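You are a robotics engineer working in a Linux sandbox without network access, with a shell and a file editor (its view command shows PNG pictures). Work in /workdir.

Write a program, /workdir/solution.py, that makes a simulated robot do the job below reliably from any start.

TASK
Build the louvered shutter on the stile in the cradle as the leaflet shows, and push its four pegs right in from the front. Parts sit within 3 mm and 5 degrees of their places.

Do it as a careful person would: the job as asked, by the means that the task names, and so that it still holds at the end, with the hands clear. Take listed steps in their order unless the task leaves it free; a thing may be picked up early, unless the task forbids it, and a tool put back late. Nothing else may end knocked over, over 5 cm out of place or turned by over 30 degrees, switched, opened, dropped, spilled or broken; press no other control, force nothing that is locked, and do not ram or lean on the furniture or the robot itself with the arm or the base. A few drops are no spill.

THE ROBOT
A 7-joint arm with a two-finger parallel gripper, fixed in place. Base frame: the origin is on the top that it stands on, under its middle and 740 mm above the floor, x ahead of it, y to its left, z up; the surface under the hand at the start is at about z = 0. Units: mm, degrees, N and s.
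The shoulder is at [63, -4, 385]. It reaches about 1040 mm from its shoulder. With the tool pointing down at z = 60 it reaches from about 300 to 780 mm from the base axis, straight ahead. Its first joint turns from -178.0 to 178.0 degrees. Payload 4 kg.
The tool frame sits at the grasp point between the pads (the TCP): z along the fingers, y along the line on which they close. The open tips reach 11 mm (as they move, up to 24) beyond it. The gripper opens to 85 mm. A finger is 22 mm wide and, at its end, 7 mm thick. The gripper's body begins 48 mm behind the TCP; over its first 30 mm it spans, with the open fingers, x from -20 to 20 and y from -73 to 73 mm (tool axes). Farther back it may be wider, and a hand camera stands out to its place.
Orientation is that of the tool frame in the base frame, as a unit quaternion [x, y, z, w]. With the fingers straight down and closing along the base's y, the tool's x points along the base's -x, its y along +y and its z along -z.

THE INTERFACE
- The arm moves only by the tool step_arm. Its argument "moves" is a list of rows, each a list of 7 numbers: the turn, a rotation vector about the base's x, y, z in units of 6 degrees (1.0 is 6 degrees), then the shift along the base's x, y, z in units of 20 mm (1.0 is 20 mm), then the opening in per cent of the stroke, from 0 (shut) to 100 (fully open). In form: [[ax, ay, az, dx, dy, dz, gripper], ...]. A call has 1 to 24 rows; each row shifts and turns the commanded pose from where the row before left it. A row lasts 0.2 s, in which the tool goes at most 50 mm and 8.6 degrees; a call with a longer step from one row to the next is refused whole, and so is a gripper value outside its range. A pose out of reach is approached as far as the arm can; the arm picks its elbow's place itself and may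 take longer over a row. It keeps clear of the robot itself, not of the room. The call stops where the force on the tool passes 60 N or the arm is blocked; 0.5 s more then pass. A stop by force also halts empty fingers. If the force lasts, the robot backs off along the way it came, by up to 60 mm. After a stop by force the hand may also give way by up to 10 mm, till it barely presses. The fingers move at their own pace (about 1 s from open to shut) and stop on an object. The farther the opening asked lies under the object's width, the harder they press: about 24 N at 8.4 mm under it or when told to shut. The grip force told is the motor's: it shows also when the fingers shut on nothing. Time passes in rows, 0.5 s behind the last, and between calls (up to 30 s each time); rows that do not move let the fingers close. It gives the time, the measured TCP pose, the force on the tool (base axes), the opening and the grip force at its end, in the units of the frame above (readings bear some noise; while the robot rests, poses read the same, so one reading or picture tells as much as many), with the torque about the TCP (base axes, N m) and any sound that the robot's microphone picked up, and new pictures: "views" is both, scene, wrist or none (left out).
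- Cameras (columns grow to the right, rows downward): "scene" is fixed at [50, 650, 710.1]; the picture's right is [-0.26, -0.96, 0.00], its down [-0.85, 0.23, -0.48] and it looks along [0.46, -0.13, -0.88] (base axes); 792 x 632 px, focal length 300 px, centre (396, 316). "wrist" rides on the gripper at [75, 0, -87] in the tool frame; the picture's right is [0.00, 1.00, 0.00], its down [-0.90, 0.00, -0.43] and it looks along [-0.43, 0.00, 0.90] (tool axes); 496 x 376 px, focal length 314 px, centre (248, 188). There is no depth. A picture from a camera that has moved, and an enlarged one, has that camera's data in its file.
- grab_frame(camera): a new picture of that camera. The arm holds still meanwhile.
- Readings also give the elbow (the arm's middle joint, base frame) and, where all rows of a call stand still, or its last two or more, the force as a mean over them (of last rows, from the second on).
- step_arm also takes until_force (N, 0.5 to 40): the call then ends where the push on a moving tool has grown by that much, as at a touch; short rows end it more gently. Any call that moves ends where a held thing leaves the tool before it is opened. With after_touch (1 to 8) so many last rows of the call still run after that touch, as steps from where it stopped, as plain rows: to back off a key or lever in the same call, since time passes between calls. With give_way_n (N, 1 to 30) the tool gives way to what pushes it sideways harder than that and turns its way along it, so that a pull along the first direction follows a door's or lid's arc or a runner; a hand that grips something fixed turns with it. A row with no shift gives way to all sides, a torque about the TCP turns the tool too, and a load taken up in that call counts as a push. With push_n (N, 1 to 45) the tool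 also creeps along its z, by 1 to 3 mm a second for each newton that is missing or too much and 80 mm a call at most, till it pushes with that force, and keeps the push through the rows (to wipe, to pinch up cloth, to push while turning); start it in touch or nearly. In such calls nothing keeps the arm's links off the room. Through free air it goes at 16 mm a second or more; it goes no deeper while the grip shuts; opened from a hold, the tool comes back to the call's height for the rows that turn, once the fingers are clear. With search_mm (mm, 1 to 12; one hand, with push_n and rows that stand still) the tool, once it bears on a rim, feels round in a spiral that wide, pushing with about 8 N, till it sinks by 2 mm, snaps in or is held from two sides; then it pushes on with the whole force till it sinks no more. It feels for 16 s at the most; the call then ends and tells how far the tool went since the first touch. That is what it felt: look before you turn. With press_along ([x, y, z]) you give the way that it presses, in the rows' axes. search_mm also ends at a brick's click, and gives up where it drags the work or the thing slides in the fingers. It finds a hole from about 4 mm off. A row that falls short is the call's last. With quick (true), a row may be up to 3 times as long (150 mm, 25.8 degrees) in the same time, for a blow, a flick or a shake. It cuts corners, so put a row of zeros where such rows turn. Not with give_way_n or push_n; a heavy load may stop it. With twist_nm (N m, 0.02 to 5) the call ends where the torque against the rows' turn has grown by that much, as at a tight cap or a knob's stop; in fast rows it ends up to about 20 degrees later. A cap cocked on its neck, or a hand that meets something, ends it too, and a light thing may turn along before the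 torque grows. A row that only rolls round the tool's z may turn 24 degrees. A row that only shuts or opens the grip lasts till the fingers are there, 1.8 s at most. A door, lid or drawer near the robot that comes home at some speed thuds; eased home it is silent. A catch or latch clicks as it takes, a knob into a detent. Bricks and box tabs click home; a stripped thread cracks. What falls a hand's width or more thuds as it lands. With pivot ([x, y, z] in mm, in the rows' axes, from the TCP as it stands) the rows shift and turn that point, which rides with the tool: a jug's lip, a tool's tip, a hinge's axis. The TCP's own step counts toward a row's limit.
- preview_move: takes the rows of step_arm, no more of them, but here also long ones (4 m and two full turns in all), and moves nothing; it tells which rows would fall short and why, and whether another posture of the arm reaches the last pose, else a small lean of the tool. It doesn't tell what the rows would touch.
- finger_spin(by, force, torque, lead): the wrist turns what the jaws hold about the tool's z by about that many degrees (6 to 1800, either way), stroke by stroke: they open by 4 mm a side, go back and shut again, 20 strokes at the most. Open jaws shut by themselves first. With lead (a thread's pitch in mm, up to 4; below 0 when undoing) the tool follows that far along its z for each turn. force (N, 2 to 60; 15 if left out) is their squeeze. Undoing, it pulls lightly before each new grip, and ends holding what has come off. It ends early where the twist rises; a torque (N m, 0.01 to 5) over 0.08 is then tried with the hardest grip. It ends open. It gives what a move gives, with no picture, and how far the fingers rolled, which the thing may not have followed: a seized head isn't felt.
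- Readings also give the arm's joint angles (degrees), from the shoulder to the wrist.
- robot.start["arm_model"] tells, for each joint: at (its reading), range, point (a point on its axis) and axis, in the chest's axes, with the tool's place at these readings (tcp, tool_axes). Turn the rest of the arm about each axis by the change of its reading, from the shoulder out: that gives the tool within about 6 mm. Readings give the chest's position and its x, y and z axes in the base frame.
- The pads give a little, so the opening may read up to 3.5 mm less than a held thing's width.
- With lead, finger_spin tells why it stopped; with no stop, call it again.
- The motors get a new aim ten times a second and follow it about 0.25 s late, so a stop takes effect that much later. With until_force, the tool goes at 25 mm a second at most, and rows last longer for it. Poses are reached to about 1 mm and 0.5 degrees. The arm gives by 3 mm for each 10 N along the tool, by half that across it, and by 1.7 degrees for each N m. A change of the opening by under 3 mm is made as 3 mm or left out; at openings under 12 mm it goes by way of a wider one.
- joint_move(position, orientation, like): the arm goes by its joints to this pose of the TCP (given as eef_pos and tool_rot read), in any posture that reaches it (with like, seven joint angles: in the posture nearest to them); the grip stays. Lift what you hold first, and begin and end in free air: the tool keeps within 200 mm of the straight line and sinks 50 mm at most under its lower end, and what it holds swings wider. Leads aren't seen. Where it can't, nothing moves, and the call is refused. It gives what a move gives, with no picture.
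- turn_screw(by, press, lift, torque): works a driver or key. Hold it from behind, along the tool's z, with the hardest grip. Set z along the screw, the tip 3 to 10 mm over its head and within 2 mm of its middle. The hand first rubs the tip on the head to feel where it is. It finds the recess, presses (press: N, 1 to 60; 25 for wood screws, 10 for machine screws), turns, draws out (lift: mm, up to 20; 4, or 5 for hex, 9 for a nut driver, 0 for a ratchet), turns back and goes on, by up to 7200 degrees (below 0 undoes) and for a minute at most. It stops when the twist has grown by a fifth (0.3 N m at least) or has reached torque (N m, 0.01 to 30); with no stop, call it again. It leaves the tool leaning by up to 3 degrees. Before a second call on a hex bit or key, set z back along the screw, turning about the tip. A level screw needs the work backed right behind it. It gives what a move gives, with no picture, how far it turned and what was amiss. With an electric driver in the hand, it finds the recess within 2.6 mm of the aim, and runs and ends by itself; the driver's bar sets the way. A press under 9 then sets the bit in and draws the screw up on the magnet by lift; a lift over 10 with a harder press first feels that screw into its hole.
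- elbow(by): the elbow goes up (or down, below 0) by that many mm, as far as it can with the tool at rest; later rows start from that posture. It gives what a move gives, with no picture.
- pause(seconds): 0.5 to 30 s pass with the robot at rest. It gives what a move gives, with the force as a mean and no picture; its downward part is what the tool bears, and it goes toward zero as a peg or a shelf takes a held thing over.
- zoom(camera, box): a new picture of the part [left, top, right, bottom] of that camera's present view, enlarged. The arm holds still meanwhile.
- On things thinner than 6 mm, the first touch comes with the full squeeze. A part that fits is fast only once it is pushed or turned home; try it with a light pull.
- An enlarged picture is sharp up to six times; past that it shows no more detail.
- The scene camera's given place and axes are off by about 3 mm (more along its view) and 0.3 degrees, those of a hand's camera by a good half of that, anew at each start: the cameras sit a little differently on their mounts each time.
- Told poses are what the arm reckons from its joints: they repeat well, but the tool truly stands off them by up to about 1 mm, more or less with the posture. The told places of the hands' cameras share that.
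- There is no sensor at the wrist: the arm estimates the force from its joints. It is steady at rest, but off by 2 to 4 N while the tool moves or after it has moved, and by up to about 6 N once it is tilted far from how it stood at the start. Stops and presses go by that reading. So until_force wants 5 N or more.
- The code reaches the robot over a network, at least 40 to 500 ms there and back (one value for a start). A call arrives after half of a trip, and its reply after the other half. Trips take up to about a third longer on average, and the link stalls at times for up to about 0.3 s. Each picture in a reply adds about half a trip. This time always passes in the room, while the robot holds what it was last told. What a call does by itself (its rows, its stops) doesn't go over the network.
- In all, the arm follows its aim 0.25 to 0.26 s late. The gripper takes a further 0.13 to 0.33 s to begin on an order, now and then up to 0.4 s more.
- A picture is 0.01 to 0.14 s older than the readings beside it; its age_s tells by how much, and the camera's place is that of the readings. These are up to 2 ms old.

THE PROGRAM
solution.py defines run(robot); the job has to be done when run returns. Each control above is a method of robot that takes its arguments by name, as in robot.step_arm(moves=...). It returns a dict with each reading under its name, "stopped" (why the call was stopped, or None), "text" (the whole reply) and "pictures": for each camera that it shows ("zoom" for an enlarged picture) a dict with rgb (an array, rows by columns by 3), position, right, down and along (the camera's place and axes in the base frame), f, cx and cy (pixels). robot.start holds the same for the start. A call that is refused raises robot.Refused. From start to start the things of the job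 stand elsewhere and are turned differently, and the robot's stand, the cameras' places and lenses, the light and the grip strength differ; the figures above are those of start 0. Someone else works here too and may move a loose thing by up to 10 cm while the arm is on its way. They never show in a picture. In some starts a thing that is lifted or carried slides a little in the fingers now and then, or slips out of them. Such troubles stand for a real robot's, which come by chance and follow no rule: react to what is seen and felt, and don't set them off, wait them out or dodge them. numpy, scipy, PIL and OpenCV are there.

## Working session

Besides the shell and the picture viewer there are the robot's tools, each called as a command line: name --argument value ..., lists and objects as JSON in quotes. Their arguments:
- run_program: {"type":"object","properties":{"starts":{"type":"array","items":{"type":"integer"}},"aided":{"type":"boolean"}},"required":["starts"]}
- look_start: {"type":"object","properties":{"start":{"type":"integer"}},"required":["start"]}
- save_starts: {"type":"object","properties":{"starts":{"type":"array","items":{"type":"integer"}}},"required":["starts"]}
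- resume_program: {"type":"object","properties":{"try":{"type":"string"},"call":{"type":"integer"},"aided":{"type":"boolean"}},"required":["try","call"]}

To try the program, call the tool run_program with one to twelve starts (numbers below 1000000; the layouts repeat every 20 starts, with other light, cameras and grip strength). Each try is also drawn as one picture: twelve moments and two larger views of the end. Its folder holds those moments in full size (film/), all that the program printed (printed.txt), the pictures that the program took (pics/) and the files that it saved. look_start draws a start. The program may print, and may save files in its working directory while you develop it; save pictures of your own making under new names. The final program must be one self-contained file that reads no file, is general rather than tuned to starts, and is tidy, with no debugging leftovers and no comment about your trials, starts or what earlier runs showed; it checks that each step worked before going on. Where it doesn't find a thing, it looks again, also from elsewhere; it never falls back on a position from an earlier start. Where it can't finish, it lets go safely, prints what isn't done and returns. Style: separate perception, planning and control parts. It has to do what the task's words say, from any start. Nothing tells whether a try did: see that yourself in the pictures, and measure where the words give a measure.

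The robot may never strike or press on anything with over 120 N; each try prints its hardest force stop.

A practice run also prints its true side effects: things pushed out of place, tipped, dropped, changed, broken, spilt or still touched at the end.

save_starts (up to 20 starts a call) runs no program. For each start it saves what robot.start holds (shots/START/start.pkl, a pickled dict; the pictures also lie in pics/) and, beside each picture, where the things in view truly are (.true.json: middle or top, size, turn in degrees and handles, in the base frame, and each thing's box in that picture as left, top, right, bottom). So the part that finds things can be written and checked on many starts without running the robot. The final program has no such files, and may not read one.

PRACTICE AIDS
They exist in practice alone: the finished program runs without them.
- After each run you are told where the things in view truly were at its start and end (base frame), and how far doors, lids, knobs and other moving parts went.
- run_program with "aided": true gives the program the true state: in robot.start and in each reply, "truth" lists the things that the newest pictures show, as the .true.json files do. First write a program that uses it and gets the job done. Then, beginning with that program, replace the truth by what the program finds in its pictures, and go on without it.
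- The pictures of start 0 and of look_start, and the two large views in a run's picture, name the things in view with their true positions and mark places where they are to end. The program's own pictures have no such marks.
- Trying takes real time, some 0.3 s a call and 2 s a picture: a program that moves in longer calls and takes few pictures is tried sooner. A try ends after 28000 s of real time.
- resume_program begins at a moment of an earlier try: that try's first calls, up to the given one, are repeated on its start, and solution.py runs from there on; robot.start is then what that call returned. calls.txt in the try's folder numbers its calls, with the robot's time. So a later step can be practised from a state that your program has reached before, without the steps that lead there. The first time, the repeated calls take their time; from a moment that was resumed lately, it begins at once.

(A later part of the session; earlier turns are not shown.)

```bash
cd /workdir && cat src/l_grips.py
```

```text
class Grip:
    """A way to hold a part, as the tool's pose in the part's frame.

    The fingers close across the part, `along` its x, with their tips a `gap` above its underside.
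    The tool leans from straight down toward that x, and the camera is on that side unless
    `flipped`. A `skew` turns all this about the vertical, and the part follows as the fingers
    close. They come in wider than the part by the `slack`. The part lies with that `side` up.
    """

    def __init__(self, kind, along, lean, gap, flipped=False, skew=0.0, slack=14.0, cost=0.0, side=0):
        _, half_width, half_height = kind.half[[0, 2, 1]] if side % 2 else kind.half
        self.width, self.height, self.side, self.cost = 2 * half_width, 2 * half_height, side, cost
        self.opening = self.width / cos(skew) + 22 * abs(sin(skew)) + slack
        axes = leaning(EX, lean) * ([-1, -1, 1] if flipped else 1)
        pads = np.array([along, 0, gap - half_height + 11 * (cos(lean) + abs(sin(lean)))])
        closed = Pose(pads - (tip_reach(self.width) - 11) * axes[:, 2], axes)
        self.closed, self.pose = quarter_turns(side) @ closed, quarter_turns(side) @ closed.turned(skew * EZ, pads)


BOTH = (False, True)
RELEASE_SLACK = 5.0
COMB_OFFSET = UPPER_STILE.half[1] + SLAT.half[1] * sin(SLOT_ANGLE) + SLAT.half[2] * cos(SLOT_ANGLE)


def lengthwise_peg_grip(aside, lean, flipped):
    """A peg taken between the back of its head and its tip."""
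    grip = Grip(Kind("peg", 4, [0], centred(8, 23, 8), Outline(), None), aside, lean, 2.0, flipped, slack=12,
                cost=0.8 + abs(lean) / 40 + abs(aside) / 10)
    grip.pose = grip.closed = Pose(12 * EX, turn(90 * EZ)) @ grip.pose
    return grip


# Grips by which a part is only carried to a better place.
CARRYING_GRIPS = {
    RAIL: [Grip(RAIL, along, lean, 4.0, skew=skew, cost=abs(skew) / 10 + abs(along) / 80 + abs(lean) / 60)
           for along, lean in ((0, 0), (0, -25), (0, 25), (-20, 45), (-45, 62)) for skew in (0, 14, -14, 28, -28)],
    SLAT: [Grip(SLAT, along, lean, gap, flipped, slack=8, cost=(gap + 5) / 8 + abs(along) / 200 + abs(lean) / 20)
           for along in (-33, -43, -53, -63) for lean in (0, 20, -20) for gap in (-5, 1.3) for flipped in BOTH],
    PEG: [Grip(PEG, along, lean, 2.0, flipped, slack=12, cost=abs(lean) / 40 + abs(along) / 10)
          for along in (0, 6, 11, -6) for lean in (0, 15, -15, 30, -30) for flipped in BOTH]
    + [lengthwise_peg_grip(aside, lean, flipped)
       for aside in (0, 5, -5) for lean in (0, 15, -15, 30, -30) for flipped in BOTH],
    UPPER_STILE: [Grip(UPPER_STILE, 0, lean, 8.0, skew=skew, cost=abs(skew) / 10)
                  for lean in (0, 28, -28, 45) for skew in (0, 20, -20)],
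}

AWKWARD_GRIPS = {
    RAIL: [Grip(RAIL, along, lean, gap, flipped, cost=1 + gap / 20 + abs(lean) / 60)
           for along in (0, -35) for lean in (0, 25, -25, 50, -50) for gap in (4, 14) for flipped in BOTH],
    SLAT: [Grip(SLAT, along, lean, gap, flipped, slack=8, cost=1 + (gap + 5) / 16 + abs(lean) / 60)
           for along in (0, -20, -40, -60) for lean in (0, 25, -25, 50, -50) for gap in (-3, 1.3) for flipped in BOTH],
    PEG: [Grip(PEG, along, lean, gap, flipped, slack=8, cost=1 + gap / 10 + abs(lean) / 40)
          for along in (0, 8, -8) for lean in (0, 25, -25, 45, -45) for gap in (2, 8) for flipped in BOTH],
    UPPER_STILE: [Grip(UPPER_STILE, along, lean, 20.0, flipped, cost=1 + abs(along) / 20)
                  for along in (0, -20) for lean in (0, 28, -28, 50, -50) for flipped in BOTH],
}

# Shallow grips by which a part that lies on the wrong side is tipped onto the next.
TURNING_GRIPS = {
    kind: [Grip(kind, 0, lean, 2 * kind.half[2 - side % 2] - 13, side=side, cost=abs(lean) / 30)
           for side in (1, 2, 3) for lean in (0, 25, -25, 45, -45)] for kind in CARRYING_GRIPS}

# Grips by which a part can be put in its seat, with the camera looking at its leading end.
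RAIL_GRIPS = [Grip(RAIL, along, lean, 4.0, cost=abs(lean - 55) / 40)
              for along, lean in ((-35, 55), (-10, 45), (-35, 65), (5, 35))]
SLAT_GRIPS = [Grip(SLAT, along, 65, gap, slack=12, cost=cost)
              for along, gap, cost in ((-53, -6.6, 0), (-69, -6.6, 1.5), (-69, -9.6, 1.6), (-70, -12.6, 1.7))]
STILE_GRIPS = [Grip(UPPER_STILE, 0, lean, 12.0, cost=abs(lean) / 40) for lean in (0, 15, -15, 28, -28)]
PEG_GRIPS = [Grip(PEG, 5.5 - 11 * (cos(lean) + sin(lean)), lean, 2.0, True, slack=12, cost=lean / 60) for lean in (10, 20, 30)]


def standing(stile, x, height, facing):
    """The pose of a part that stands on the stile, x down, with its upper face toward a bearing."""
    return stile @ Pose([x, 0, height], axes_from(heading(facing), heading(facing + 90)))


def rail_seats(stile, mortise):
    return [standing(stile, MORTISE_X[mortise], 18 + RAIL.half[0], facing) for facing in (-90, 90)]


def slat_seat(stile, slot):
    return standing(stile, SLOT_X[slot], 18 - SLOT_DEPTH + SLAT.half[0], SLOT_ANGLE - 90)


def stile_seats(stile):
    seat = stile.shifted((36 + 2 * RAIL.half[0]) * EZ)
    return [seat, seat.reversed()]


def peg_seat(stile, mortise):
    """A peg's pose when it is right in a hole of this stile."""
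    height = (PEG_HOLE_DEPTH - 18) * (1 if stile.kind is UPPER_STILE else -1)
    return stile.pose @ Pose([MORTISE_X[mortise], -15 - PEG.half[0], height], turn(90 * EZ))


class Pick:
    """A part, the stance of it that a grip refers to, and that grip.

    At `hover` the hand waits and looks, above anything that may lie on the table.
    """

    def __init__(self, part, stance, grip, cost):
        self.part, self.stance, self.grip, self.cost = part, stance, grip, cost
        self.tool = stance @ grip.pose
        lowest = self.tool(hand_skin(round(grip.opening)))[:, 2].min()
        up = EZ - self.tool.y * self.tool.y[2]
        self.hover = self.tool.shifted(max(35.0, 52.0 - lowest) * up / max(up[2], 0.3))


class Handling:
    """Chooses parts, grips, and places to lay a part down so as to grip it anew."""

    LEAST_ROOM = 0.7

    def __init__(self, planner):
        self.planner, self.world, self.kinematics = planner, planner.world, planner.kinematics

    def pick(self, part, stance, grip, obstacles):
        """The pick with its cost, which is infinite if it can't be made."""
        pick = Pick(part, stance, grip, np.inf)
        if pick.tool.z[2] > -0.2 or abs(pick.tool.y[2]) > 0.7:
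            return pick
        joints, cost = self.kinematics.posture(pick.tool)
        if joints is None or self.planner.link_clearance(joints, obstacles) < 15:
            return pick
        room = min(self.planner.hand_clearance(pick.tool, gap, obstacles) for gap in (grip.opening, grip.width))
        if room > self.LEAST_ROOM:
            pick.cost = (max(cost, self.planner.cost(pick.hover, grip.opening, obstacles, 5.0))
                         + grip.cost + 1 / room)
        return pick

    def picks(self, parts, grips, without=()):
        """All ways to take one of these parts by one of these grips, easiest first."""
        picks = []
        for part in parts:
            obstacles = self.world.solid(part, *without)
            picks += [self.pick(part, stance, grip, obstacles) for stance in part.stances() for grip in grips]
        return sorted((pick for pick in picks if np.isfinite(pick.cost)), key=lambda pick: pick.cost)

    def seat_cost(self, grip_pose, opening, seat, lead_in):
        """How awkward it is to bring a held part to its seat from a step away."""
        obstacles = self.world.solid()
        return max(self.planner.cost(seat.shifted(shift) @ grip_pose, opening, obstacles, 2.0)
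                   for shift in (0 * lead_in, lead_in))

    def usable(self, grips, seats, lead_in):
        """Those grips by which a part can be put in one of its seats, easiest first."""
        costs = [grip.cost + min(self.seat_cost(grip.pose, grip.opening, seat, lead_in) for seat in seats)
                 for grip in grips]
        return [grips[i] for i in np.argsort(costs) if costs[i] < min(costs) + 1.5]

    def slat_release(self, stile, slot, grip_pose):
        """Where to let go of a slat, as deep and upright as the rails and its neighbours allow, and the cost."""
        seat = slat_seat(stile, slot)
        firm, yielding = (sum([part.solid for part in self.world.built if (part.kind is SLAT) == soft], Solid())
                          for soft in BOTH)
        choices = []
        for short, tilt in ((0, 0), (3, 0), (3, 1.5), (3, -1.5), (5, 2.5), (5, -2.5)):
            pose = seat.shifted(short * EZ).turned(tilt * seat.z, seat((SLAT.half[0] - 9) * EX))
            room, give = (self.planner.hand_clearance(pose @ grip_pose, SLAT.width + RELEASE_SLACK, solid)
                          for solid in (firm, yielding))
            choices.append((0.3 * (short + abs(tilt)) + 1.5 * max(0, 3 - room) + 0.5 * max(0, 2 - give), pose))
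        return min(choices, key=lambda choice: choice[0])

    def slat_grip(self, slot):
        return min(SLAT_GRIPS, key=lambda grip: grip.cost + self.slat_release(self.world.stile, slot, grip.pose)[0])

    def _easiest(self, tools, opening, margin, without):
        obstacles = self.world.solid(*without)
        costs = [self.planner.cost(tool, opening, obstacles, margin) for tool in tools]
        if not np.isfinite(min(costs)):
            raise Setback("the peg is out of reach")
        return tools[np.argmin(costs)]

    def poke(self, seat):
        """The shut hand's pose when the edge of its fingertips touches the back of a seated peg."""
        edge = Pose([11, 0, -tip_reach(0)])
        tools = [seat @ Pose([PEG.half[0] - PEG_HEAD, 0, 0], grip.pose.R) @ edge for grip in PEG_GRIPS]
        return self._easiest(tools, 0, -1.0, ())

    def pinch(self, stile, mortise):
        """The hand's pose for pinching an upper peg and its stile together."""
        spot = stile.pose @ Pose([MORTISE_X[mortise], -PEG_HEAD / 2, 0])
        tools = [side @ Grip(UPPER_STILE, 0, lean, 6.0).pose
                 for side in (spot, spot.reversed()) for lean in (0, 15, -15, 28, -28)]
        return self._easiest(tools, 85, 2.0, ())

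    def next_parts(self, kind):
        """The parts of a kind that may be taken next: strays before others, and slats from the stage's end."""
        parts, stages = self.world.all_of(kind), self.world.all_of(UPPER_STILE)
        if any(part.stray for part in parts):
            return sorted((part for part in parts if part.stray), key=lambda part: -part.pose.p[2])[:1]
        return sorted(parts, key=lambda part: np.linalg.norm(part.pose.p - stages[0].pose.p)) if stages else parts

    def rests(self, part):
        """Poses in which the part could be laid down: slats across the upper stile, others on the table."""
        if part.kind is not SLAT or not self.world.all_of(UPPER_STILE):
            return self.table_rests(part)
        stage = self.world.all_of(UPPER_STILE)[0]
        top = stage.pose @ quarter_turns(stage.side) @ Pose(stage.kind.half[2 - stage.side % 2] * EZ)
        return [top @ Pose([x, 0, SLAT.half[2]], turn(angle * EZ))
                for x in (0, 50, -50, 100, -100, 150, -150) for angle in (90, -90)]

    def table_rests(self, part):
        obstacles = self.world.solid(part) + STAND.grown(40)
        spots = np.array([self.kinematics.shoulder * [1, 1, 0] + reach * heading(angle)
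                          for reach in range(330, 721, 30) for angle in range(-90, 130, 4)])
        spots = spots[obstacles.distance(spots + 15 * EZ) > 14.9]
        footprint = np.unique(part.kind.solid.grown(4).skin(12.0) * [1, 1, 0], axis=0)
        rests = []
        for spot in sorted(spots, key=lambda spot: np.linalg.norm(spot - part.pose.p)):
            nearby = obstacles.near(spot, 250)
            for angle in range(0, 360, 30):
                rest = Pose(spot, turn((bearing(self.kinematics.outward(spot)) + angle) * EZ))
                if (self.world.overhang(rest(footprint)).max() < 0
                        and nearby.distance(rest(footprint) + 8 * EZ).min() > 7.9):
                    rests.append(rest.shifted(part.kind.half[2] * EZ))
        return rests[:400:1 + len(rests[:400]) // 100]

    def best_rest(self, part, firsts, grips):
        """Of the first picks, the best to lay the part where one of the grips can take it, and that place."""
        obstacles = self.world.solid(part)
        onward = [min((self.pick(part, rest, grip, obstacles) for grip in grips), key=lambda pick: pick.cost)
                  for rest in self.rests(part)]
        onward = sorted((pick for pick in onward if np.isfinite(pick.cost)), key=lambda pick: pick.cost)[:8]
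        choices = [(first.cost + second.cost + self.pick(part, rest, first.grip, obstacles).cost / 2, first, rest)
                   for first in firsts for second in onward for rest in Part(part.kind, second.stance).stances()]
        cost, first, rest = min(choices, key=lambda choice: choice[0], default=(np.inf, None, None))
        return (first, rest) if np.isfinite(cost) else None

    def transfer(self, parts, grips):
        """A pick and a place to lay the part from which it can be taken by one of the grips, or None."""
        kind = parts[0].kind
        for choice, ways in ((parts[:3], CARRYING_GRIPS), (parts[3:], CARRYING_GRIPS), (parts, AWKWARD_GRIPS)):
            picks = sorted(self.picks(choice, ways[kind]), key=lambda pick: pick.cost + 0.5 * parts.index(pick.part))
            for part in dict.fromkeys(pick.part for pick in picks):
                plan = self.best_rest(part, [pick for pick in picks if pick.part is part][:6], grips)
                if plan:
                    return plan
        return None

    def turn_over(self, part):
        """A pick, and a tilted pose from which the part falls onto its next side when let go, or None."""
        picks = self.picks([part], TURNING_GRIPS[part.kind])[:2] if part.side else []
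        obstacles, choices = self.world.solid(part), []
        for pick, rest in itertools.product(picks, self.table_rests(part) if picks else []):
            grip = pick.grip
            tilt = (np.degrees(np.arctan2(grip.width, grip.height)) + 11) * (1 if grip.side == 1 else -1)
            tilted = on_table(part.kind, rest @ Pose(axes=turn(tilt * EX)) @ quarter_turns(-grip.side))
            cost = max(self.planner.cost(tilted.shifted(lift * EZ) @ grip.closed, grip.width + 8, obstacles, 1.0)
                       for lift in (0, 50))
            choices.append((pick.cost + cost + np.linalg.norm(rest.p - part.pose.p) / 300, pick, tilted))
        cost, pick, tilted = min(choices, key=lambda choice: choice[0], default=(np.inf, None, None))
        return (pick, tilted) if np.isfinite(cost) else None

    def _fingertips_on(self, part, shifts):
        """The easiest pose of the shut fingers on top of a part from which they can make these shifts, or None."""
        obstacles, choices = self.world.solid(part), []
        for aside, yaw, lean in itertools.product((0, 0.5, -0.5), (0, 45, -45, 90, -90), (0, 20, 35, 50, 62)):
            spot = part.pose.p + aside * part.kind.half[1] * np.cross(EZ, unit(part.pose.x * [1, 1, 0]))
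            spot[2] = part.solid.top_under(spot[None], 300.0)[0]
            axes = leaning(turn(yaw * EZ) @ self.kinematics.outward(spot), lean)
            tool = Pose(spot - axes @ [-11 * (lean > 0), 0, tip_reach(0)], axes)
            cost = max(self.planner.cost(tool.shifted(shift), 0, obstacles, 1.5) for shift in (0 * EZ, 50 * EZ, *shifts))
            choices.append((cost + lean / 40 + 2 * abs(aside) + 1e3 * (spot[2] < 1), tool))
        cost, tool = min(choices, key=lambda choice: choice[0])
        return tool if cost < 1e3 else None

    def drag(self, part):
        """A pose of the fingertips on a part, and two shifts that take it to where it can be gripped, or None."""
        kind, stile, obstacles = part.kind, self.world.stile, self.world.solid(part)
        level = on_table(kind, Pose(part.pose.p, turn(bearing(part.pose.x) * EZ)) @ quarter_turns(-part.side))
        footprint = np.unique(part.pose(kind.skin).round() * [1, 1, 0], axis=0) + 3 * EZ
        grips = TURNING_GRIPS[kind] if part.side else AWKWARD_GRIPS[kind][::3]

        def overlap(shift):
            return np.sum(obstacles.near(level.p + shift, kind.length).distance(footprint + shift) < 0)

        ways = [(sides[0] * across * stile.y, sides[0] * across * stile.y + sides[1] * along * stile.x)
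                for across in (0, 12, 22, 32, 50, 80, 120) for along in (0, 30, 60, 100, 150, 220, 300, 380)
                for sides in itertools.product((1, -1)[:1 + bool(across)], (1, -1)[:1 + bool(along)])]
        for corner, end in sorted(ways[1:], key=lambda way: np.abs(stile.R.T @ way[1]).sum()):
            steps = np.vstack([np.linspace(0 * EZ, corner, 6), np.linspace(corner, end, 14)])
            if (overlap(end) or self.world.overhang(footprint + end).max() > 25
                    or max(map(overlap, steps)) > overlap(0 * EZ) + 2):
                continue
            picks = self.picks([Part(kind, level.shifted(end))], grips, [part])
            tool = picks and picks[0].cost < 3.2 and self._fingertips_on(part, (corner, end))
            if tool:
                return tool, (corner, end)
        return None
```

```bash
cd /workdir && cat src/c_view.py
```

```text
# =============================================================================
# Perception
# =============================================================================

CHANNELS = np.array([[1 / 3, 1 / 3, 1 / 3], [0.8, 0.0, -0.8], [1.0, -1.0, 0.0]], np.float32)


class View:
    """A picture with its camera, corrected by the camera's measured mounting error."""

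    def __init__(self, picture, mount=Pose(), hand=Solid()):
        self.rgb = np.asarray(picture["rgb"], np.float32)
        self.channels = self.rgb @ CHANNELS.T
        self.told = Pose(picture["position"], axes_from(picture["along"], np.asarray(picture["down"])))
        self.camera = self.told @ mount
        self.f = picture["f"]
        self.centre = np.array([picture["cx"], picture["cy"]])
        self.size = np.array(self.rgb.shape[1::-1])
        self.clear = self.free_of(hand.grown(1.5))

    def remount(self, mount):
        self.camera = self.told @ mount

    def project(self, points, camera=None):
        local = (camera or self.camera).local(points)
        return self.centre + self.f * local[..., :2] / np.maximum(local[..., 2:], 1.0)

    def inside(self, pixels, margin=2.0):
        return np.all((pixels > margin) & (pixels < self.size - margin), axis=-1)

    def box_round(self, points, camera):
        """The part of the picture, of the same shape, that shows the points to this camera with a margin."""
        pixels = self.project(points, camera)
        size = self.size * np.clip(((np.ptp(pixels, axis=0) + 16) / self.size).max(), 1 / 5, 1)
        corner = np.clip((pixels.min(axis=0) + pixels.max(axis=0) - size) / 2, 0, self.size - size)
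        return [int(round(value)) for value in (*corner, *(corner + size))]

    def free_of(self, solid):
        """A map of the picture that is 0 where the solid shows and 1 elsewhere."""
        free = np.ones(self.rgb.shape[:2], np.uint8)
        for corners in solid.corners():
            if self.camera.local(corners)[:, 2].min() > 5:
                cv2.fillConvexPoly(free, cv2.convexHull(self.project(corners).astype(np.int32)), 0)
        return free.astype(np.float32)

    @staticmethod
    def sample(image, pixels):
        """Values of the picture, or of a map of its size, at a 2-D array of pixels."""
        grid = np.asarray(pixels, np.float32) - 0.5
        return cv2.remap(image, grid[..., 0], grid[..., 1], cv2.INTER_LINEAR, borderMode=cv2.BORDER_REPLICATE)

    def shows(self, points, obstacles=Solid()):
        """Whether each point lies in the picture, hidden by neither the hand nor the obstacles."""
        pixels = self.project(points)
        clear = self.sample(self.clear, pixels[None])[0] > 0.99
        return self.inside(pixels, 3) & clear & ~obstacles.grown(-0.9).hides(self.camera.p, points)


class EdgeMatches:
    """Where the edges of a part, expected at a pose, really lie in a view.

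    `lighter` says that the part is lighter than what lies behind it; holes are always darker.
    """

    MIN_CONTRAST = 4.0
    BLEED = 0.36  # Pixels by which the lighter side of a strong edge spreads into the darker.

    def __init__(self, view, kind, pose, reach, obstacles, lighter):
        outline = kind.outline
        sight = unit(pose.local(view.camera.p) - outline.points)
        outline = outline.where((np.sum(sight * outline.seen, axis=1) > 0.25 * outline.rim)
                                & (np.sum(sight * outline.unseen, axis=1) <= 0))
        outline = outline.where(view.shows(pose(outline.points), obstacles + kind.solid.at(pose)))
        self.view, self.outline, self.expected = view, outline, outline
        self.found, self.across, self.scale = np.empty((0, 2)), np.empty((0, 2)), np.empty(0)
        if len(outline.points):
            self._search(pose, reach, outline.rim | lighter)

    def _search(self, pose, reach, darker_outside):
        view, outline = self.view, self.outline
        points = pose(outline.points)
        pixels = view.project(points)
        along = unit(view.project(points + outline.along @ pose.R.T) - pixels)
        across = along[:, ::-1] * [1, -1]
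        outward = view.project(points + outline.outward @ pose.R.T) - pixels
        across *= np.where(np.sum(across * outward, axis=1) < 0, -1, 1)[:, None]
        scale = view.f / view.camera.local(points)[:, 2]
        span = max(1.5, reach * np.median(scale))
        offsets = np.arange(-np.ceil(span) - 2, np.ceil(span) + 2.1, 0.5)
        line = pixels[:, None] + offsets[None, :, None] * across[:, None]
        width = np.clip(0.6 * np.median(scale), 0.7, 4.0)
        profile = np.mean([view.sample(view.channels, line + k * width * along[:, None])
                           for k in (-1, -0.5, 0, 0.5, 1)], axis=0)
        slope = cv2.GaussianBlur(np.gradient(profile, 0.5, axis=1), (7, 1), 1.2)
        strength = np.linalg.norm(slope, axis=2)
        usable = (slope[..., 0] * darker_outside[:, None] <= 0) & view.inside(line, 1)
        score = np.where(usable & (view.sample(view.clear, line) > 0.5), strength, 0.0)
        peaks = np.zeros_like(score, bool)
        peaks[:, 2:-2] = (strength[:, 2:-2] >= strength[:, 1:-3]) & (strength[:, 2:-2] > strength[:, 3:-1])
        merit = np.where(peaks, np.sqrt(score) * np.exp(-0.5 * (offsets / span) ** 2), 0.0)
        best = np.clip(merit.argmax(axis=1), 1, len(offsets) - 2)
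        rows = np.arange(len(best))
        before, top, after = (strength[rows, best + k] for k in (-1, 0, 1))
        shift = np.clip(0.5 * (before - after) / np.minimum(before - 2 * top + after, -1e-6), -1, 1)
        good = (merit[rows, best] > 0) & (top > self.MIN_CONTRAST)
        inner, outer = (profile[rows, np.clip(best + k, 0, len(offsets) - 1), 0] + 1 for k in (-4, 4))
        bleed = self.BLEED * np.tanh(np.log(inner / outer))
        self.found = (pixels + (offsets[best] + 0.5 * shift - bleed)[:, None] * across)[good]
        self.outline, self.across, self.scale = outline.where(good), across[good], scale[good]

    def misses(self, pose, camera=None):
        """How far, in pixels, each edge point at this pose lies from its match."""
        pixels = self.view.project(pose(self.outline.points), camera)
        return np.sum((pixels - self.found) * self.across, axis=1)


def robust(misses, worth=60):
    """Residuals that discount outliers and together count as no more than `worth` readings."""
    return np.sign(misses) * np.sqrt(np.log1p(misses ** 2) * min(1.0, worth / len(misses)))


class Fit:
    """A part's pose, refined from a guess until its outline lies on the pictures' edges.

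    `freedom` gives, for the part's three shifts and three turns, how far the guess may be
    off; zero holds that coordinate. `support` is the share of the visible outline that
    ends up on an edge, `end_support` that of its crosswise edges, and `count` the number
    of points that do.
    """

    def __init__(self, views, kind, guess, freedom, reaches=(4.0, 2.0, 0.8), obstacles=Solid(), lighter=False):
        freedom = np.asarray(freedom, float)
        free, change = freedom > 0, np.zeros(6)
        self.pose, self.support, self.end_support, self.count = guess, 0.0, 0.0, 0
        for reach in reaches:
            self.matches = [EdgeMatches(view, kind, self.pose, reach, obstacles, lighter) for view in views]
            if sum(len(m.found) for m in self.matches) < 8:
                return
            noise = np.concatenate([np.maximum(0.4, 0.15 * reach * m.scale) for m in self.matches])

            def residuals(values):
                change[free] = values
                pose = guess.nudged(change)
                misses = np.concatenate([m.misses(pose) for m in self.matches])
                return np.concatenate([robust(misses / noise), values / freedom[free]])

            change[free] = least_squares(residuals, change[free], x_scale=freedom[free], max_nfev=20, ftol=1e-4).x
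            self.pose = guess.nudged(change)
        self.close = [np.abs(m.misses(self.pose)) < np.maximum(0.9, 0.3 * m.scale) for m in self.matches]
        along = np.concatenate([m.outline.along[close, 0] for m, close in zip(self.matches, self.close)])
        expected = np.concatenate([m.expected.along[:, 0] for m in self.matches])
        self.count, self.support = len(along), len(along) / len(expected)
        self.end_support = (np.sum(np.abs(along) < 0.5) + 2) / (np.sum(np.abs(expected) < 0.5) + 2)


def calibrate(views, stile):
    """The hand camera's mounting error and the lower stile's pose, from several views of it."""
    fits = [Fit([view], LOWER_STILE, stile, (5, 5, 5, 0.5, 0.5, 1), lighter=True) for view in views]
    matches = [fit.matches[0] for fit in fits if fit.support > 0.5]
    doubt = np.array([2, 2, 2, 0.2, 0.2, 0.2, 10, 10, 0.5, 0.05, 0.05, 2])

    def residuals(values):
        mount, pose = Pose().nudged(values[:6]), stile.nudged(values[6:])
        return np.concatenate([values / doubt]
                              + [robust(m.misses(pose, m.view.told @ mount) / 1.5) for m in matches])

    values = least_squares(residuals, np.zeros(12), x_scale=doubt).x
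    return Pose().nudged(values[:6]), stile.nudged(values[6:])


# -----------------------------------------------------------------------------
# Finding parts from above.

def ramp(values, low, high):
    return np.clip((values - low) / (high - low), 0, 1)


def colour_map(rgb, colour, table):
    """How well each pixel, from 0 to 1, has the named colour, judged against the table's."""
    relative = (cv2.GaussianBlur(rgb, (3, 3), 0.6) + 1) / table.astype(np.float32)
    total = relative.sum(axis=2)
    light = np.log(total / 3)
    warm, red = ((relative[..., 0] - relative[..., channel]) / total for channel in (2, 1))
    if colour == "bright":
        return ramp(light, 0.0, 1.0)
    if colour == "cream":
        return ramp(light, 0.2, 0.5) * ramp(warm, 0.17, 0.12)
    if colour == "white":
        return ramp(light, 0.3, 0.6) * ramp(warm, 0.08, 0.05)
    if colour == "yellow":
        return ramp(light, 0.0, 0.3) * ramp(warm, 0.1, 0.17)
    if colour == "brown":
        return ramp(light, 0.65, 0.4) * ramp(red, 0.025, 0.06)
    return ramp(light, 0.4, 0.25) * ramp(warm, 0.08, 0.05)


def table_colour(view):
    """The commonest dark grey in a view of the table."""
    pixels = view.rgb[view.clear > 0]
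    light = pixels.mean(axis=1)
    grey = np.ptp(pixels, axis=1) < 0.3 * light
    return np.median(pixels[grey & (light < 1.25 * np.percentile(light[grey], 30))], axis=0)


class Plan:
    """A map, seen from above, of where the views show a pattern's colour at some level."""

    def __init__(self, views, pattern, table, level, centre, radius, obstacles=Solid()):
        ticks = np.arange(-radius, radius, pattern.cell)
        self.pattern = pattern
        self.points = np.stack(np.meshgrid(centre[0] + ticks, centre[1] + ticks, [level]), axis=-1)[:, :, 0]
        total, weight = np.zeros((2, len(ticks), len(ticks)), np.float32)
        for view in views:
            pixels = view.project(self.points)
            steep = unit(view.camera.p - self.points)[..., 2] ** 4
            share = view.inside(pixels) * view.sample(view.clear * view.free_of(obstacles), pixels) * steep
            total += share * view.sample(colour_map(view.rgb, pattern.colour, table), pixels)
            weight += share
        self.likeness = (total / np.maximum(weight, 0.01) - 0.5) * (weight > 0.01)

    def _kernel(self, patches, angle, size):
        cell = self.pattern.cell
        ticks = (np.arange(2 * size + 1) - size) * cell
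        x = ticks[None] * cos(angle) + ticks[:, None] * sin(angle)
        y = ticks[:, None] * cos(angle) - ticks[None] * sin(angle)
        kernel = np.zeros(x.shape, np.float32)
        for x0, x1, y0, y1 in patches:
            cover = ramp(np.minimum(np.minimum(x - x0, x1 - x), np.minimum(y - y0, y1 - y)) / cell, -0.5, 0.5)
            kernel += cover / cover.sum() / len(patches)
        return kernel

    def candidates(self, least, most):
        """Scores, from 0 to 1, and poses at which the map looks like the pattern, best first."""
        pattern = self.pattern
        extent = np.abs(pattern.face + pattern.around).max()
        size = int(1.2 * extent / pattern.cell) + 1
        best, angles = np.zeros((2, *self.likeness.shape), np.float32)
        for angle in np.arange(0, 180 if pattern.reversible else 360, np.degrees(2 * pattern.cell / extent)):
            kernel = self._kernel(pattern.face, angle, size) - self._kernel(pattern.around, angle, size)
            score = cv2.filter2D(self.likeness, -1, kernel, borderType=cv2.BORDER_CONSTANT)
            angles[score > best] = angle
            best = np.maximum(best, score)
        peaks = np.argwhere((best > least) & (best == cv2.dilate(best, np.ones((9, 9)))))
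        peaks = sorted(map(tuple, peaks), key=lambda peak: -best[peak])[:most]
        return [(best[peak], Pose(self.points[peak], turn(angles[peak] * EZ))) for peak in peaks]


def find_lower_stile(view, centre, robot_place):
    """The pose of the stile in the cradle, with its front (-y) away from the robot, or None."""
    plan = Plan([view], LOWER_STILE.pattern, table_colour(view), 54, centre, 420)
    fits = [Fit([view], LOWER_STILE, pose.shifted(-18 * EZ), (5, 5, 0, 0, 0, 1.5), lighter=True)
            for _, pose in plan.candidates(0.1, 4)]
    fits = [fit for fit in fits if fit.support > 0.55 and fit.count > 150]
    if not fits:
        return None
    pose = max(fits, key=lambda fit: fit.support).pose
    return pose if pose.local(robot_place)[1] > 0 else pose.reversed()


def find_leaflet(views, table, stile):
    """The pose of the leaflet's lower edge, which faces the cradle, or None."""
    plan = Plan(views, LEAFLET_FOOT, table, 0, stile([150, 150, 0]), 480, STAND)
    return next((pose for _, pose in plan.candidates(0.55, 8) if pose.local(stile.p)[1] < 0), None)


def fit_lying(views, kind, guess, ground, reaches=(4.0, 2.0, 0.8)):
    """The fit of a part that lies on the ground's solids near a guess, and askew if the guess does."""
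    if not Part(kind, guess).lies_like(settled(kind, guess, ground), 2.5):
        return Fit(views, kind, guess, (3, 3, 1, 1, 1, 2), reaches, ground)
    fit = Fit(views, kind, settled(kind, guess, ground), (5, 5, 0, 0, 0, 5), reaches[:-1], ground)
    return Fit(views, kind, settled(kind, fit.pose, ground), (2, 2, 0, 0, 0, 1), reaches[-2:], ground)


def fit_held(views, held, tool, obstacles):
    """The fit of a held part, which can slide and turn only in the plane of the pads.

    The long stile shows too little of its ends to tell a slide along it.
    """
    closing = np.abs(held.pose.R[1]) > 0.5
    slides = [0.2 if held.kind is UPPER_STILE else 3, 2, 2]
    freedom = (*np.where(closing, 0.3, slides), *np.where(closing, 3, 0.45))
    fits = []
    for swing in (0, 4, -4, 8, -8, 13, -13, 19, -19):
        guess = tool @ held.pose.turned(swing * EY, 8 * EZ)
        fits.append(Fit(views, held.kind, guess, freedom, (4.0, 1.5, 0.7), obstacles))
        if fits[-1].support > 0.8:
            break
    return max(fits, key=lambda fit: fit.support)


def fit_placed(views, part, obstacles):
    """The fit of a part that is in its known place, which shows the small errors of the hand's pose there."""
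    shifts = 1.5 - 0.8 * np.abs(part.pose.R[2])
    return Fit(views, part.kind, part.pose, (*shifts, *(0.1 * np.abs(part.pose.R[2]))), (3.0, 1.2, 0.6), obstacles)


def find_parts(views, kind, count, table, centre, ground, hidden):
    """Up to `count` loose parts of a kind; the hidden solids are left out of the pictures."""
    guesses = [guess for level in kind.pattern.levels
               for guess in Plan(views, kind.pattern, table, level, centre, 660, hidden).candidates(0.5, count + 4)]
    found = []
    for score, guess in sorted(guesses, key=lambda guess: -guess[0]):
        if any(part.solid.distance(guess.p[None] * [1, 1, 0] + part.pose.p * EZ)[0] < 0
               and (kind is PEG or abs(part.pose.x @ guess.x) > 0.95) for _, part in found):
            continue
        fit = fit_lying(views, kind, settled(kind, guess, ground), ground)
        if score + fit.support > 1.15:
            found.append((score + fit.support, Part(kind, fit.pose)))
    return [part for _, part in sorted(found, key=lambda item: -item[0])[:count]]




# -----------------------------------------------------------------------------
# Finding a part that may lie in any way.

def stray_spots(views, kind, table, centre, known):
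    """Scores and places where the kind's colour shows with no known solid to explain it."""
    reach, width = max(6.0, kind.half[0] / 2), 0.7 * kind.half[1]
    patch = Pattern(kind.pattern.colour, [], [(-reach, reach, -width, width)], [], kind.pattern.cell)
    return [(score, pose.p) for level in (10, 45)
            for score, pose in Plan(views, patch, table, level, centre, 660, known.grown(3)).candidates(0.12, 300)]


class Silhouettes:
    """Where some views show a kind's colour (1), where they don't (-1), and where known solids are in them (0)."""

    def __init__(self, views, kind, table, known):
        self.views, self.kind = views, kind
        self.maps = [view.clear * view.free_of(known.grown(1.5))
                     * (2 * colour_map(view.rgb, kind.pattern.colour, table) - 1) for view in views]

    def _votes(self, points):
        """Each view's value at a 2-D array of points."""
        pixels = [view.project(points) for view in self.views]
        return np.array([view.sample(values, where) * view.inside(where)
                         for view, values, where in zip(self.views, self.maps, pixels)])

    def _cover(self, places, axes):
        """For each pose, the area of the kind's colour that the part would cover, less that of other colours."""
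        points = self.kind.solid.skin(self.kind.length / 9) * 0.9
        points = places[:, None] + points @ axes.transpose(0, 2, 1)
        votes = np.where(points[..., 2] < -1, -1, self._votes(points)).mean(axis=2)
        faces = np.prod(self.kind.half) / self.kind.half
        areas = [np.abs(np.einsum("ij,ijk->ik", unit(view.camera.p - places), axes)) @ faces for view in self.views]
        return (votes * areas).sum(axis=0)

    def poses(self, spot):
        """Poses near the spot that match the silhouettes, found by trying many and varying the best."""
        length, random = self.kind.length, np.random.default_rng(0)
        ticks = np.linspace(-1, 1, 70) * (length + 40)
        grid = np.stack(np.meshgrid(spot[0] + ticks, spot[1] + ticks, np.arange(3, 150, 5)), axis=-1)
        votes = self._votes(grid.reshape(len(ticks), -1, 3)).reshape(len(self.views), -1)
        hull = grid.reshape(-1, 3)[(votes.min(axis=0) > -0.3) & (votes.sum(axis=0) > 1.2)]
        if len(hull) < 10:
            return []
        first, second = hull[random.integers(len(hull), size=(2, 3000))]
        along = unit(second - first + random.normal(size=first.shape))
        across = unit(np.cross(along, random.normal(size=first.shape)))
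        places, axes = (first + second) / 2, np.stack([along, across, np.cross(along, across)], axis=2)
        for spread in np.geomspace(length / 12, 0.7, 14):
            best = np.repeat(np.argsort(-self._cover(places, axes))[:100], 15)
            steps = spread * random.normal(size=(len(best), 6)) * random.random((len(best), 1))
            places = places[best] + steps[:, :3]
            axes = axes[best] @ Rotation.from_rotvec(2 * steps[:, 3:] / [self.kind.width, length, length]).as_matrix()
        return [Pose(places[i], axes[i]) for i in np.argsort(-self._cover(places, axes))[:60:20]]


def find_stray(views, kind, table, spot, known, ground):
    """A part near a spot that is not one of the known solids, however it lies, or None."""
    sides = range(4 // len(kind.alike))
    fits = [Fit(views, kind, pose @ quarter_turns(count), (4, 4, 4, 10, 3, 3), (5.0, 2.5, 1.2, 0.8), ground)
            for pose in Silhouettes(views, kind, table, known).poses(spot) for count in sides]
    fit = max(fits, key=lambda fit: fit.count, default=None)
    if fit is None or fit.support < 0.5:
        return None
    pose = max((fit.pose @ quarter_turns(count) for count in kind.alike), key=lambda pose: pose.z[2])
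    return Part(kind, pose, stray=True)
```

```bash
cd /workdir && cat src/m_arm.py src/n_look.py src/p_hand.py
```

```text
# =============================================================================
# Control
# =============================================================================


class Arm:
    """The robot, with a record of the pose and the opening last asked of it and of what it holds."""

    STROKE = 85.0

    def __init__(self, robot, planner):
        self.robot, self.planner = robot, planner
        self.reading = robot.start
        self.aim = self.pose
        self.opening = self.STROKE
        self.mount = Pose()
        self.held, self.grip, self.held_width = None, None, 0.0
        self.first_view = View(robot.start["pictures"]["wrist"])
        self.camera = self.pose.inverse() @ self.first_view.told

    @property
    def pose(self):
        return Pose(self.reading["eef_pos"], Rotation.from_quat(self.reading["tool_rot"]).as_matrix())

    @property
    def joints(self):
        return np.array(self.reading["joint angles"], float)

    @property
    def force(self):
        return np.array(self.reading["ft_force"], float)

    @property
    def width(self):
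        return self.reading["width"]

    def _row(self, start, end):
        row = [*rotvec_of(end.R @ start.R.T) / 6, *(end.p - start.p) / 20, 100 * self.opening / self.STROKE]
        return [float(value) for value in row]

    def _aim_after(self, stop, poses):
        """Where the robot's commanded pose is after a call through these poses."""
        if not stop:
            return poses[-1]
        row = re.search(r"row (\d+).*row's line", stop)
        if row is None:
            return self.pose
        start, end = poses[int(row[1]) - 1], poses[int(row[1])]
        line = end.p - start.p
        return start.toward(end, (self.pose.p - start.p) @ line / max(line @ line, 1e-6))

    def _note(self, reading, poses):
        """Takes in the reply to a move through the poses. False if the robot stopped on the way."""
        self.reading = reading
        self.aim = self._aim_after(reading["stopped"], poses)
        if self.held is not None and (self.width < self.held_width - 6 or "left the tool" in (reading["stopped"] or "")):
            name, self.held = self.held.kind.name, None
            raise Setback(f"the {name} slipped out of the fingers")
        return not reading["stopped"]

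    def follow(self, poses, **options):
        """One row to each pose in turn. False if the robot stopped on the way."""
        for first in range(0, len(poses), 24):
            batch = [self.aim, *poses[first:first + 24]]
            rows = [self._row(*pair) for pair in zip(batch, batch[1:])]
            if not self._note(self.robot.step_arm(moves=rows, **options), batch):
                return False
        return True

    def move(self, *poses, step=30.0, spin=7.5, **options):
        """Along straight lines through the poses. False if the robot stopped on the way."""
        stops = [self.aim, *poses]
        return self.follow([pose for pair in zip(stops, stops[1:]) for pose in straight(*pair, step, spin)], **options)

    def steered(self, goal):
        """The pose to ask for in order to reach the goal, given how the arm now lags behind its aim."""
        pose = self.pose
        return Pose(goal.p + self.aim.p - pose.p, self.aim.R @ pose.R.T @ goal.R)

    def _swing(self, pose, joints):
        """By an even turn of all joints to a pose. False if the robot stopped on the way."""
        try:
            reading = self.robot.joint_move(position=pose.p.tolist(), like=joints.tolist(),
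                                            orientation=Rotation.from_matrix(pose.R).as_quat().tolist())
        except self.robot.Refused:
            return self.move(*(step for step, _ in self.planner.kinematics.sweep(self.joints, joints)[:-1]), pose)
        return self._note(reading, [self.aim, pose])

    def travel(self, goal, opening=None):
        """To the goal by a clear route, the fingers going to the opening meanwhile."""
        start, regrip = self.aim, opening is not None and abs(opening - self.opening) > 1
        gap = max(self.width, opening) if regrip else self.width
        (top, _), *stations = Trip(self.planner, start, self.joints, goal, gap, self.held).stations()
        self.opening = opening if regrip else self.opening
        arrived = (top is start or self.move(top, step=45)) and all(self._swing(*station) for station in stations)
        if arrived and (self.aim is not goal or (regrip and top is start)):
            arrived = self.move(goal, step=45)
        if not arrived or np.linalg.norm(self.pose.p - goal.p) > 5:
            raise Setback("the arm fell short of its goal")

    def feel(self, goal, step=5.0, force=10.0):
        """Slowly in a straight line until something is in the way. Returns how far the tool fell short."""
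        way, end = unit(goal.p - self.aim.p), goal.p + self.pose.p - self.aim.p
        for _ in range(4):
            start = self.pose
            if self.move(goal, step=step, until_force=force) or (self.pose.p - start.p) @ way < 0.7:
                break
        return (end - self.pose.p) @ way

    def set_opening(self, opening):
        self.opening = opening
        self.follow([self.aim])
        return self.width

    def release(self, slack):
        """Opens the fingers a little, and returns the part that they held, at its present pose."""
        part, self.held = self.carried, None
        self.set_opening(max(self.held_width, self.grip.width) + slack)
        return part

    @property
    def carried(self):
        """The held part in the base frame."""
        return Part(self.held.kind, self.pose @ self.held.pose)

    def holding_at(self, pose):
        """The tool's pose when the held part is at this one."""
        return pose @ self.held.pose.inverse()

    def view(self, points=None):
        """A picture from the hand camera, enlarged round the points if there are any."""
        if points is None:
            picture = self.robot.grab_frame(camera="wrist")["pictures"]["wrist"]
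        else:
            box = self.first_view.box_round(points, self.pose @ self.camera @ self.mount)
            picture = self.robot.zoom(camera="wrist", box=box)["pictures"]["zoom"]
        return View(picture, self.mount, hand_solid(self.width).at(self.pose))


class Lookout:
    """Takes the hand camera about and keeps the world up to date."""

    OVERVIEW = ((-380, -90), (400, -30), (200, 150), (0, -100))
    SECOND_OVERVIEW = ((-200, 120), (-200, -170), (250, -150), (420, 120), (0, 150))
    UNKNOWN = Solid.box((-2000, 2000), (-2000, 2000), (0, 300))

    def __init__(self, arm):
        self.arm, self.planner, self.world = arm, arm.planner, arm.planner.world
        self.table = None

    def look_at(self, points, distance, enlarged=False, **options):
        """A list with a view of the points, or an empty one if the arm can't get to see them."""
        arm, points = self.arm, np.atleast_2d(points)
        for pose in self.planner.viewpoints(points, distance, arm.joints, arm.STROKE, **options)[:3]:
            try:
                arm.travel(pose, arm.STROKE if arm.held is None else None)
            except Setback:
                continue
            view = arm.view(points if enlarged else None)
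            if arm.held is not None:
                view.clear *= view.free_of(arm.carried.solid.grown(3))
            return [view]
        return []

    def overview(self, places):
        """Views from high up of places on the table, given in the lower stile's frame."""
        return [view for x, y in places for view in self.look_at(self.world.stile([x, y, -36]), 560)]

    def view_ends(self, part):
        """Close views of a long part's two ends."""
        return [view for end in (-1, 1) for view in self.look_at(part.pose(end * part.kind.half[0] * EX), 240)]

    def find_cradle(self):
        """Looks round until the lower stile is seen, and returns that view."""
        foot = self.planner.kinematics.shoulder * [1, 1, 0]
        for angle in (30, -10, 70, -50, 110):
            centre = foot + 350 * heading(angle)
            for view in self.look_at(centre, 560):
                self.world.stile = find_lower_stile(view, centre, foot)
                if self.world.stile is not None:
                    return view
        raise Setback("the cradle is not to be seen")

    def first_survey(self):
        """Finds the cradle and the leaflet, calibrates the camera on the lower stile, and finds the parts."""
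        arm, world = self.arm, self.world
        world.fixtures["leaflet"] = self.UNKNOWN
        views = [self.find_cradle(), *self.overview(self.OVERVIEW)]
        self.table = np.median([table_colour(view) for view in views], axis=0)
        leaflet = find_leaflet(views, self.table, world.stile)
        if leaflet is None:
            views += self.overview(self.SECOND_OVERVIEW)
            leaflet = find_leaflet(views, self.table, world.stile)
        world.fixtures["leaflet"] = Solid() if leaflet is None else LEAFLET.at(leaflet)
        close = [view for yaw in (0, -80, 80)
                 for view in self.look_at(world.stile(18 * EZ), 300, yaws=(yaw, yaw - 15, yaw + 15))]
        arm.mount, world.stile = calibrate(views + close, world.stile)
        world.fixtures["cradle"] = CRADLE.at(world.stile)
        world.built = [Part(LOWER_STILE, world.stile)]
        for view in views:
            view.remount(arm.mount)
        self._find_lying(views)
        if self._missing():
            self._find_lying(views + self.overview(self.SECOND_OVERVIEW))
        world.mark_table()

    def survey(self):
        """Finds all loose parts anew, and looks closely for those that are not where they were."""
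        world, near = self.world, self.arm.pose.p
        former, views = world.loose, []
        for places in (self.OVERVIEW, self.SECOND_OVERVIEW):
            views += self.overview(places)
            self._find_lying(views)
            found = world.loose
            world.loose = [part for part in former if any(part.lies_like(other.pose, 5) for other in found)]
            for kind in self._missing():
                self._search(kind, views, near, [part.pose.p for part in found if part.kind is kind])
            former = world.loose
            if not self._missing():
                return

    def examine(self, kind, spot):
        """Looks at a spot from three sides for a part, however it lies. True if there is one."""
        world, views = self.world, []
        points = spot * [1, 1, 0] + [[x, y, 25] for x in (-30, 30) for y in (-30, 30)]
        for _ in range(3):
            views += self.look_at(points, 240 + 0.6 * kind.length, unlike=[view.camera.p for view in views])
        part = len(views) > 1 and find_stray(views, kind, self.table, spot, world.lookalikes(kind), world.solid())
        if part:
            world.loose.append(part)
        return bool(part)

    def _missing(self):
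        return [kind for kind in (UPPER_STILE, RAIL, SLAT, PEG) if self.world.missing(kind, self.arm.held) > 0]

    def _find_lying(self, views):
        """Finds anew the loose parts that lie in the usual ways."""
        world = self.world
        hidden = sum([part.solid for part in world.built[1:]], STAND + world.fixtures["leaflet"])
        world.loose = []
        for kind in self._missing():
            world.loose += find_parts(views, kind, world.missing(kind, self.arm.held), self.table,
                                      world.stile(-30 * EY), world.solid(), hidden)

    def _search(self, kind, views, near, likely):
        """Examines the likely places, then those where the views show something unexplained, nearest first."""
        world, tried = self.world, []
        while kind in self._missing() and len(tried) < 3:
            known = world.lookalikes(kind)
            spots = stray_spots(views, kind, self.table, world.stile(-30 * EY), known)
            spots.sort(key=lambda spot: np.linalg.norm((spot[1] - near)[:2]) / 800 - spot[0])
            spots = [spot for spot in likely + [spot for _, spot in spots]
                     if world.overhang(spot[None])[0] < 70 and known.distance(spot[None])[0] > -1
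                     and all(np.linalg.norm(spot - other) > 70 for other in tried)]
            if not spots:
                return
            if not self.examine(kind, spots[0]):
                tried.append(spots[0])
            likely = [spot for spot in likely if spot is not spots[0]]


class Porter:
    """Picks parts up and lays them down."""

    def __init__(self, arm, handling, lookout):
        self.arm, self.handling, self.lookout, self.world = arm, handling, lookout, handling.world

    def fetch(self, kind, grips):
        """Gets a part of this kind into one of the grips, by way of a better place if need be."""
        laid = self.put_down(grips) if self.arm.held else None
        for _ in range(6):
            parts = [laid] if laid else self.handling.next_parts(kind)
            if not parts:
                raise Setback(f"no {kind.name} is to be seen")
            picks = self.handling.picks(parts, grips)
            if picks and (laid or picks[0].cost < 4):
                return self.take(picks[0])
            laid = self.rearrange(parts, grips)
        raise Setback(f"the {kind.name} lies badly")

    def put_down(self, grips):
        """Lays the held part where one of the grips can take it, and returns it as it lies."""
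        arm = self.arm
        plan = self.handling.best_rest(arm.carried, [Pick(arm.carried, arm.carried.pose, arm.grip, 0.0)], grips)
        if plan is None:
            raise Setback(f"no place to lay the {arm.held.kind.name} down")
        return self.lay(plan[1])

    def rearrange(self, parts, grips):
        """Makes one of the parts easier to take by the grips. Returns it if it is now ready for them."""
        plan = self.handling.transfer(parts, grips)
        if plan:
            self.take(plan[0])
            return self.lay(plan[1])
        part, plan = parts[0], self.handling.turn_over(parts[0])
        if plan:
            self.take(plan[0])
            part = self.lay(plan[1])
        else:
            self.drag(part)
        self.world.loose.remove(part)
        if not self.lookout.examine(part.kind, part.pose.p):
            raise Setback(f"the {part.kind.name} is not where it was left")
        return None

    def drag(self, part):
        """Draws a part over the table with the shut fingertips."""
        arm, plan = self.arm, self.handling.drag(part)
        if plan is None:
            self.world.loose.remove(part)
            raise Setback(f"no way to take the {part.kind.name}")
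        touch, shifts = plan
        arm.travel(touch.shifted(50 * EZ), 0)
        arm.move(touch.shifted(14 * EZ))
        arm.feel(touch.shifted(-min(10, part.pose.p[2]) * EZ))
        pressed = arm.aim.shifted(-2.5 * EZ)
        arm.move(pressed)
        arm.move(*(pressed.shifted(shift) for shift in shifts), step=5, until_force=20)
        part.pose = part.pose.shifted((arm.aim.p - pressed.p) * [1, 1, 0])
        arm.move(arm.aim.shifted(55 * EZ))

    def take(self, pick):
        """Looks at the part from just above, grips it and lifts it."""
        arm, part, grip = self.arm, pick.part, pick.grip
        obstacles = self.world.solid(part)
        views = self.lookout.view_ends(part) if part.kind is UPPER_STILE else []
        arm.travel(pick.hover, grip.opening)
        views.append(arm.view())
        fit = fit_lying(views, part.kind, pick.stance, obstacles, (12.0, 6.0, 3.0, 1.5, 0.7)[len(views) == 1:])
        if fit.support < 0.55 or fit.end_support < 0.25:
            self.world.loose.remove(part)
            raise Setback(f"the {part.kind.name} is not where it was")
        part.pose = fit.pose
        pick = self.handling.pick(part, fit.pose, grip, obstacles)
        if not np.isfinite(pick.cost):
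            raise Setback(f"the {part.kind.name} can't be gripped as planned")
        if np.linalg.norm(pick.hover.p - arm.aim.p) > 3:
            arm.move(pick.hover)
        self.world.loose.remove(part)
        if arm.feel(pick.tool) > 3:
            raise Setback(f"something is in the way of the fingers at the {part.kind.name}")
        if not grip.width - 5 < arm.set_opening(0) < grip.width + 4:
            arm.set_opening(grip.opening)
            raise Setback(f"the fingers missed the {part.kind.name}")
        arm.held = Part(part.kind, grip.closed.inverse().shifted(arm.pose.local(pick.tool.p) * [1, 0, 1]))
        arm.grip, arm.held_width = grip, arm.width
        arm.move(pick.hover.shifted(10 * EZ))

    def check_hold(self, view):
        """Finds how the part sits in the fingers now. False if the picture doesn't tell."""
        arm = self.arm
        fit = fit_held([view], arm.held, arm.pose, self.world.solid())
        if fit.support > 0.45:
            arm.held.pose = arm.pose.inverse() @ fit.pose
        return fit.support > 0.45

    def lay(self, rest):
        """Lays the held part down, and returns it as it lies."""
        arm, ground = self.arm, self.world.solid()
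        above = rest.shifted(max(35.0, 55.0 - rest(arm.held.kind.skin)[:, 2].min()) * EZ)
        arm.travel(arm.holding_at(above))
        view = arm.view()
        self.check_hold(view)
        if arm.held.kind is SLAT and rest.p[2] > 30:
            stage = self.world.all_of(UPPER_STILE)[0]
            if fit_placed([view], stage, self.world.solid(stage) + arm.carried.solid).support < 0.4:
                self.world.loose.remove(stage)
                raise Setback("the upper stile is not where it was")
        arm.move(arm.holding_at(above))
        arm.feel(arm.holding_at(rest.shifted(0.3 * EZ)))
        part = arm.release(8)
        part.pose = settled(part.kind, part.pose, ground)
        self.world.loose.append(part)
        back = arm.aim.shifted(-22 * arm.aim.z)
        arm.move(back, back.shifted((above.p[2] - rest.p[2] - 10) * EZ))
        return part
```

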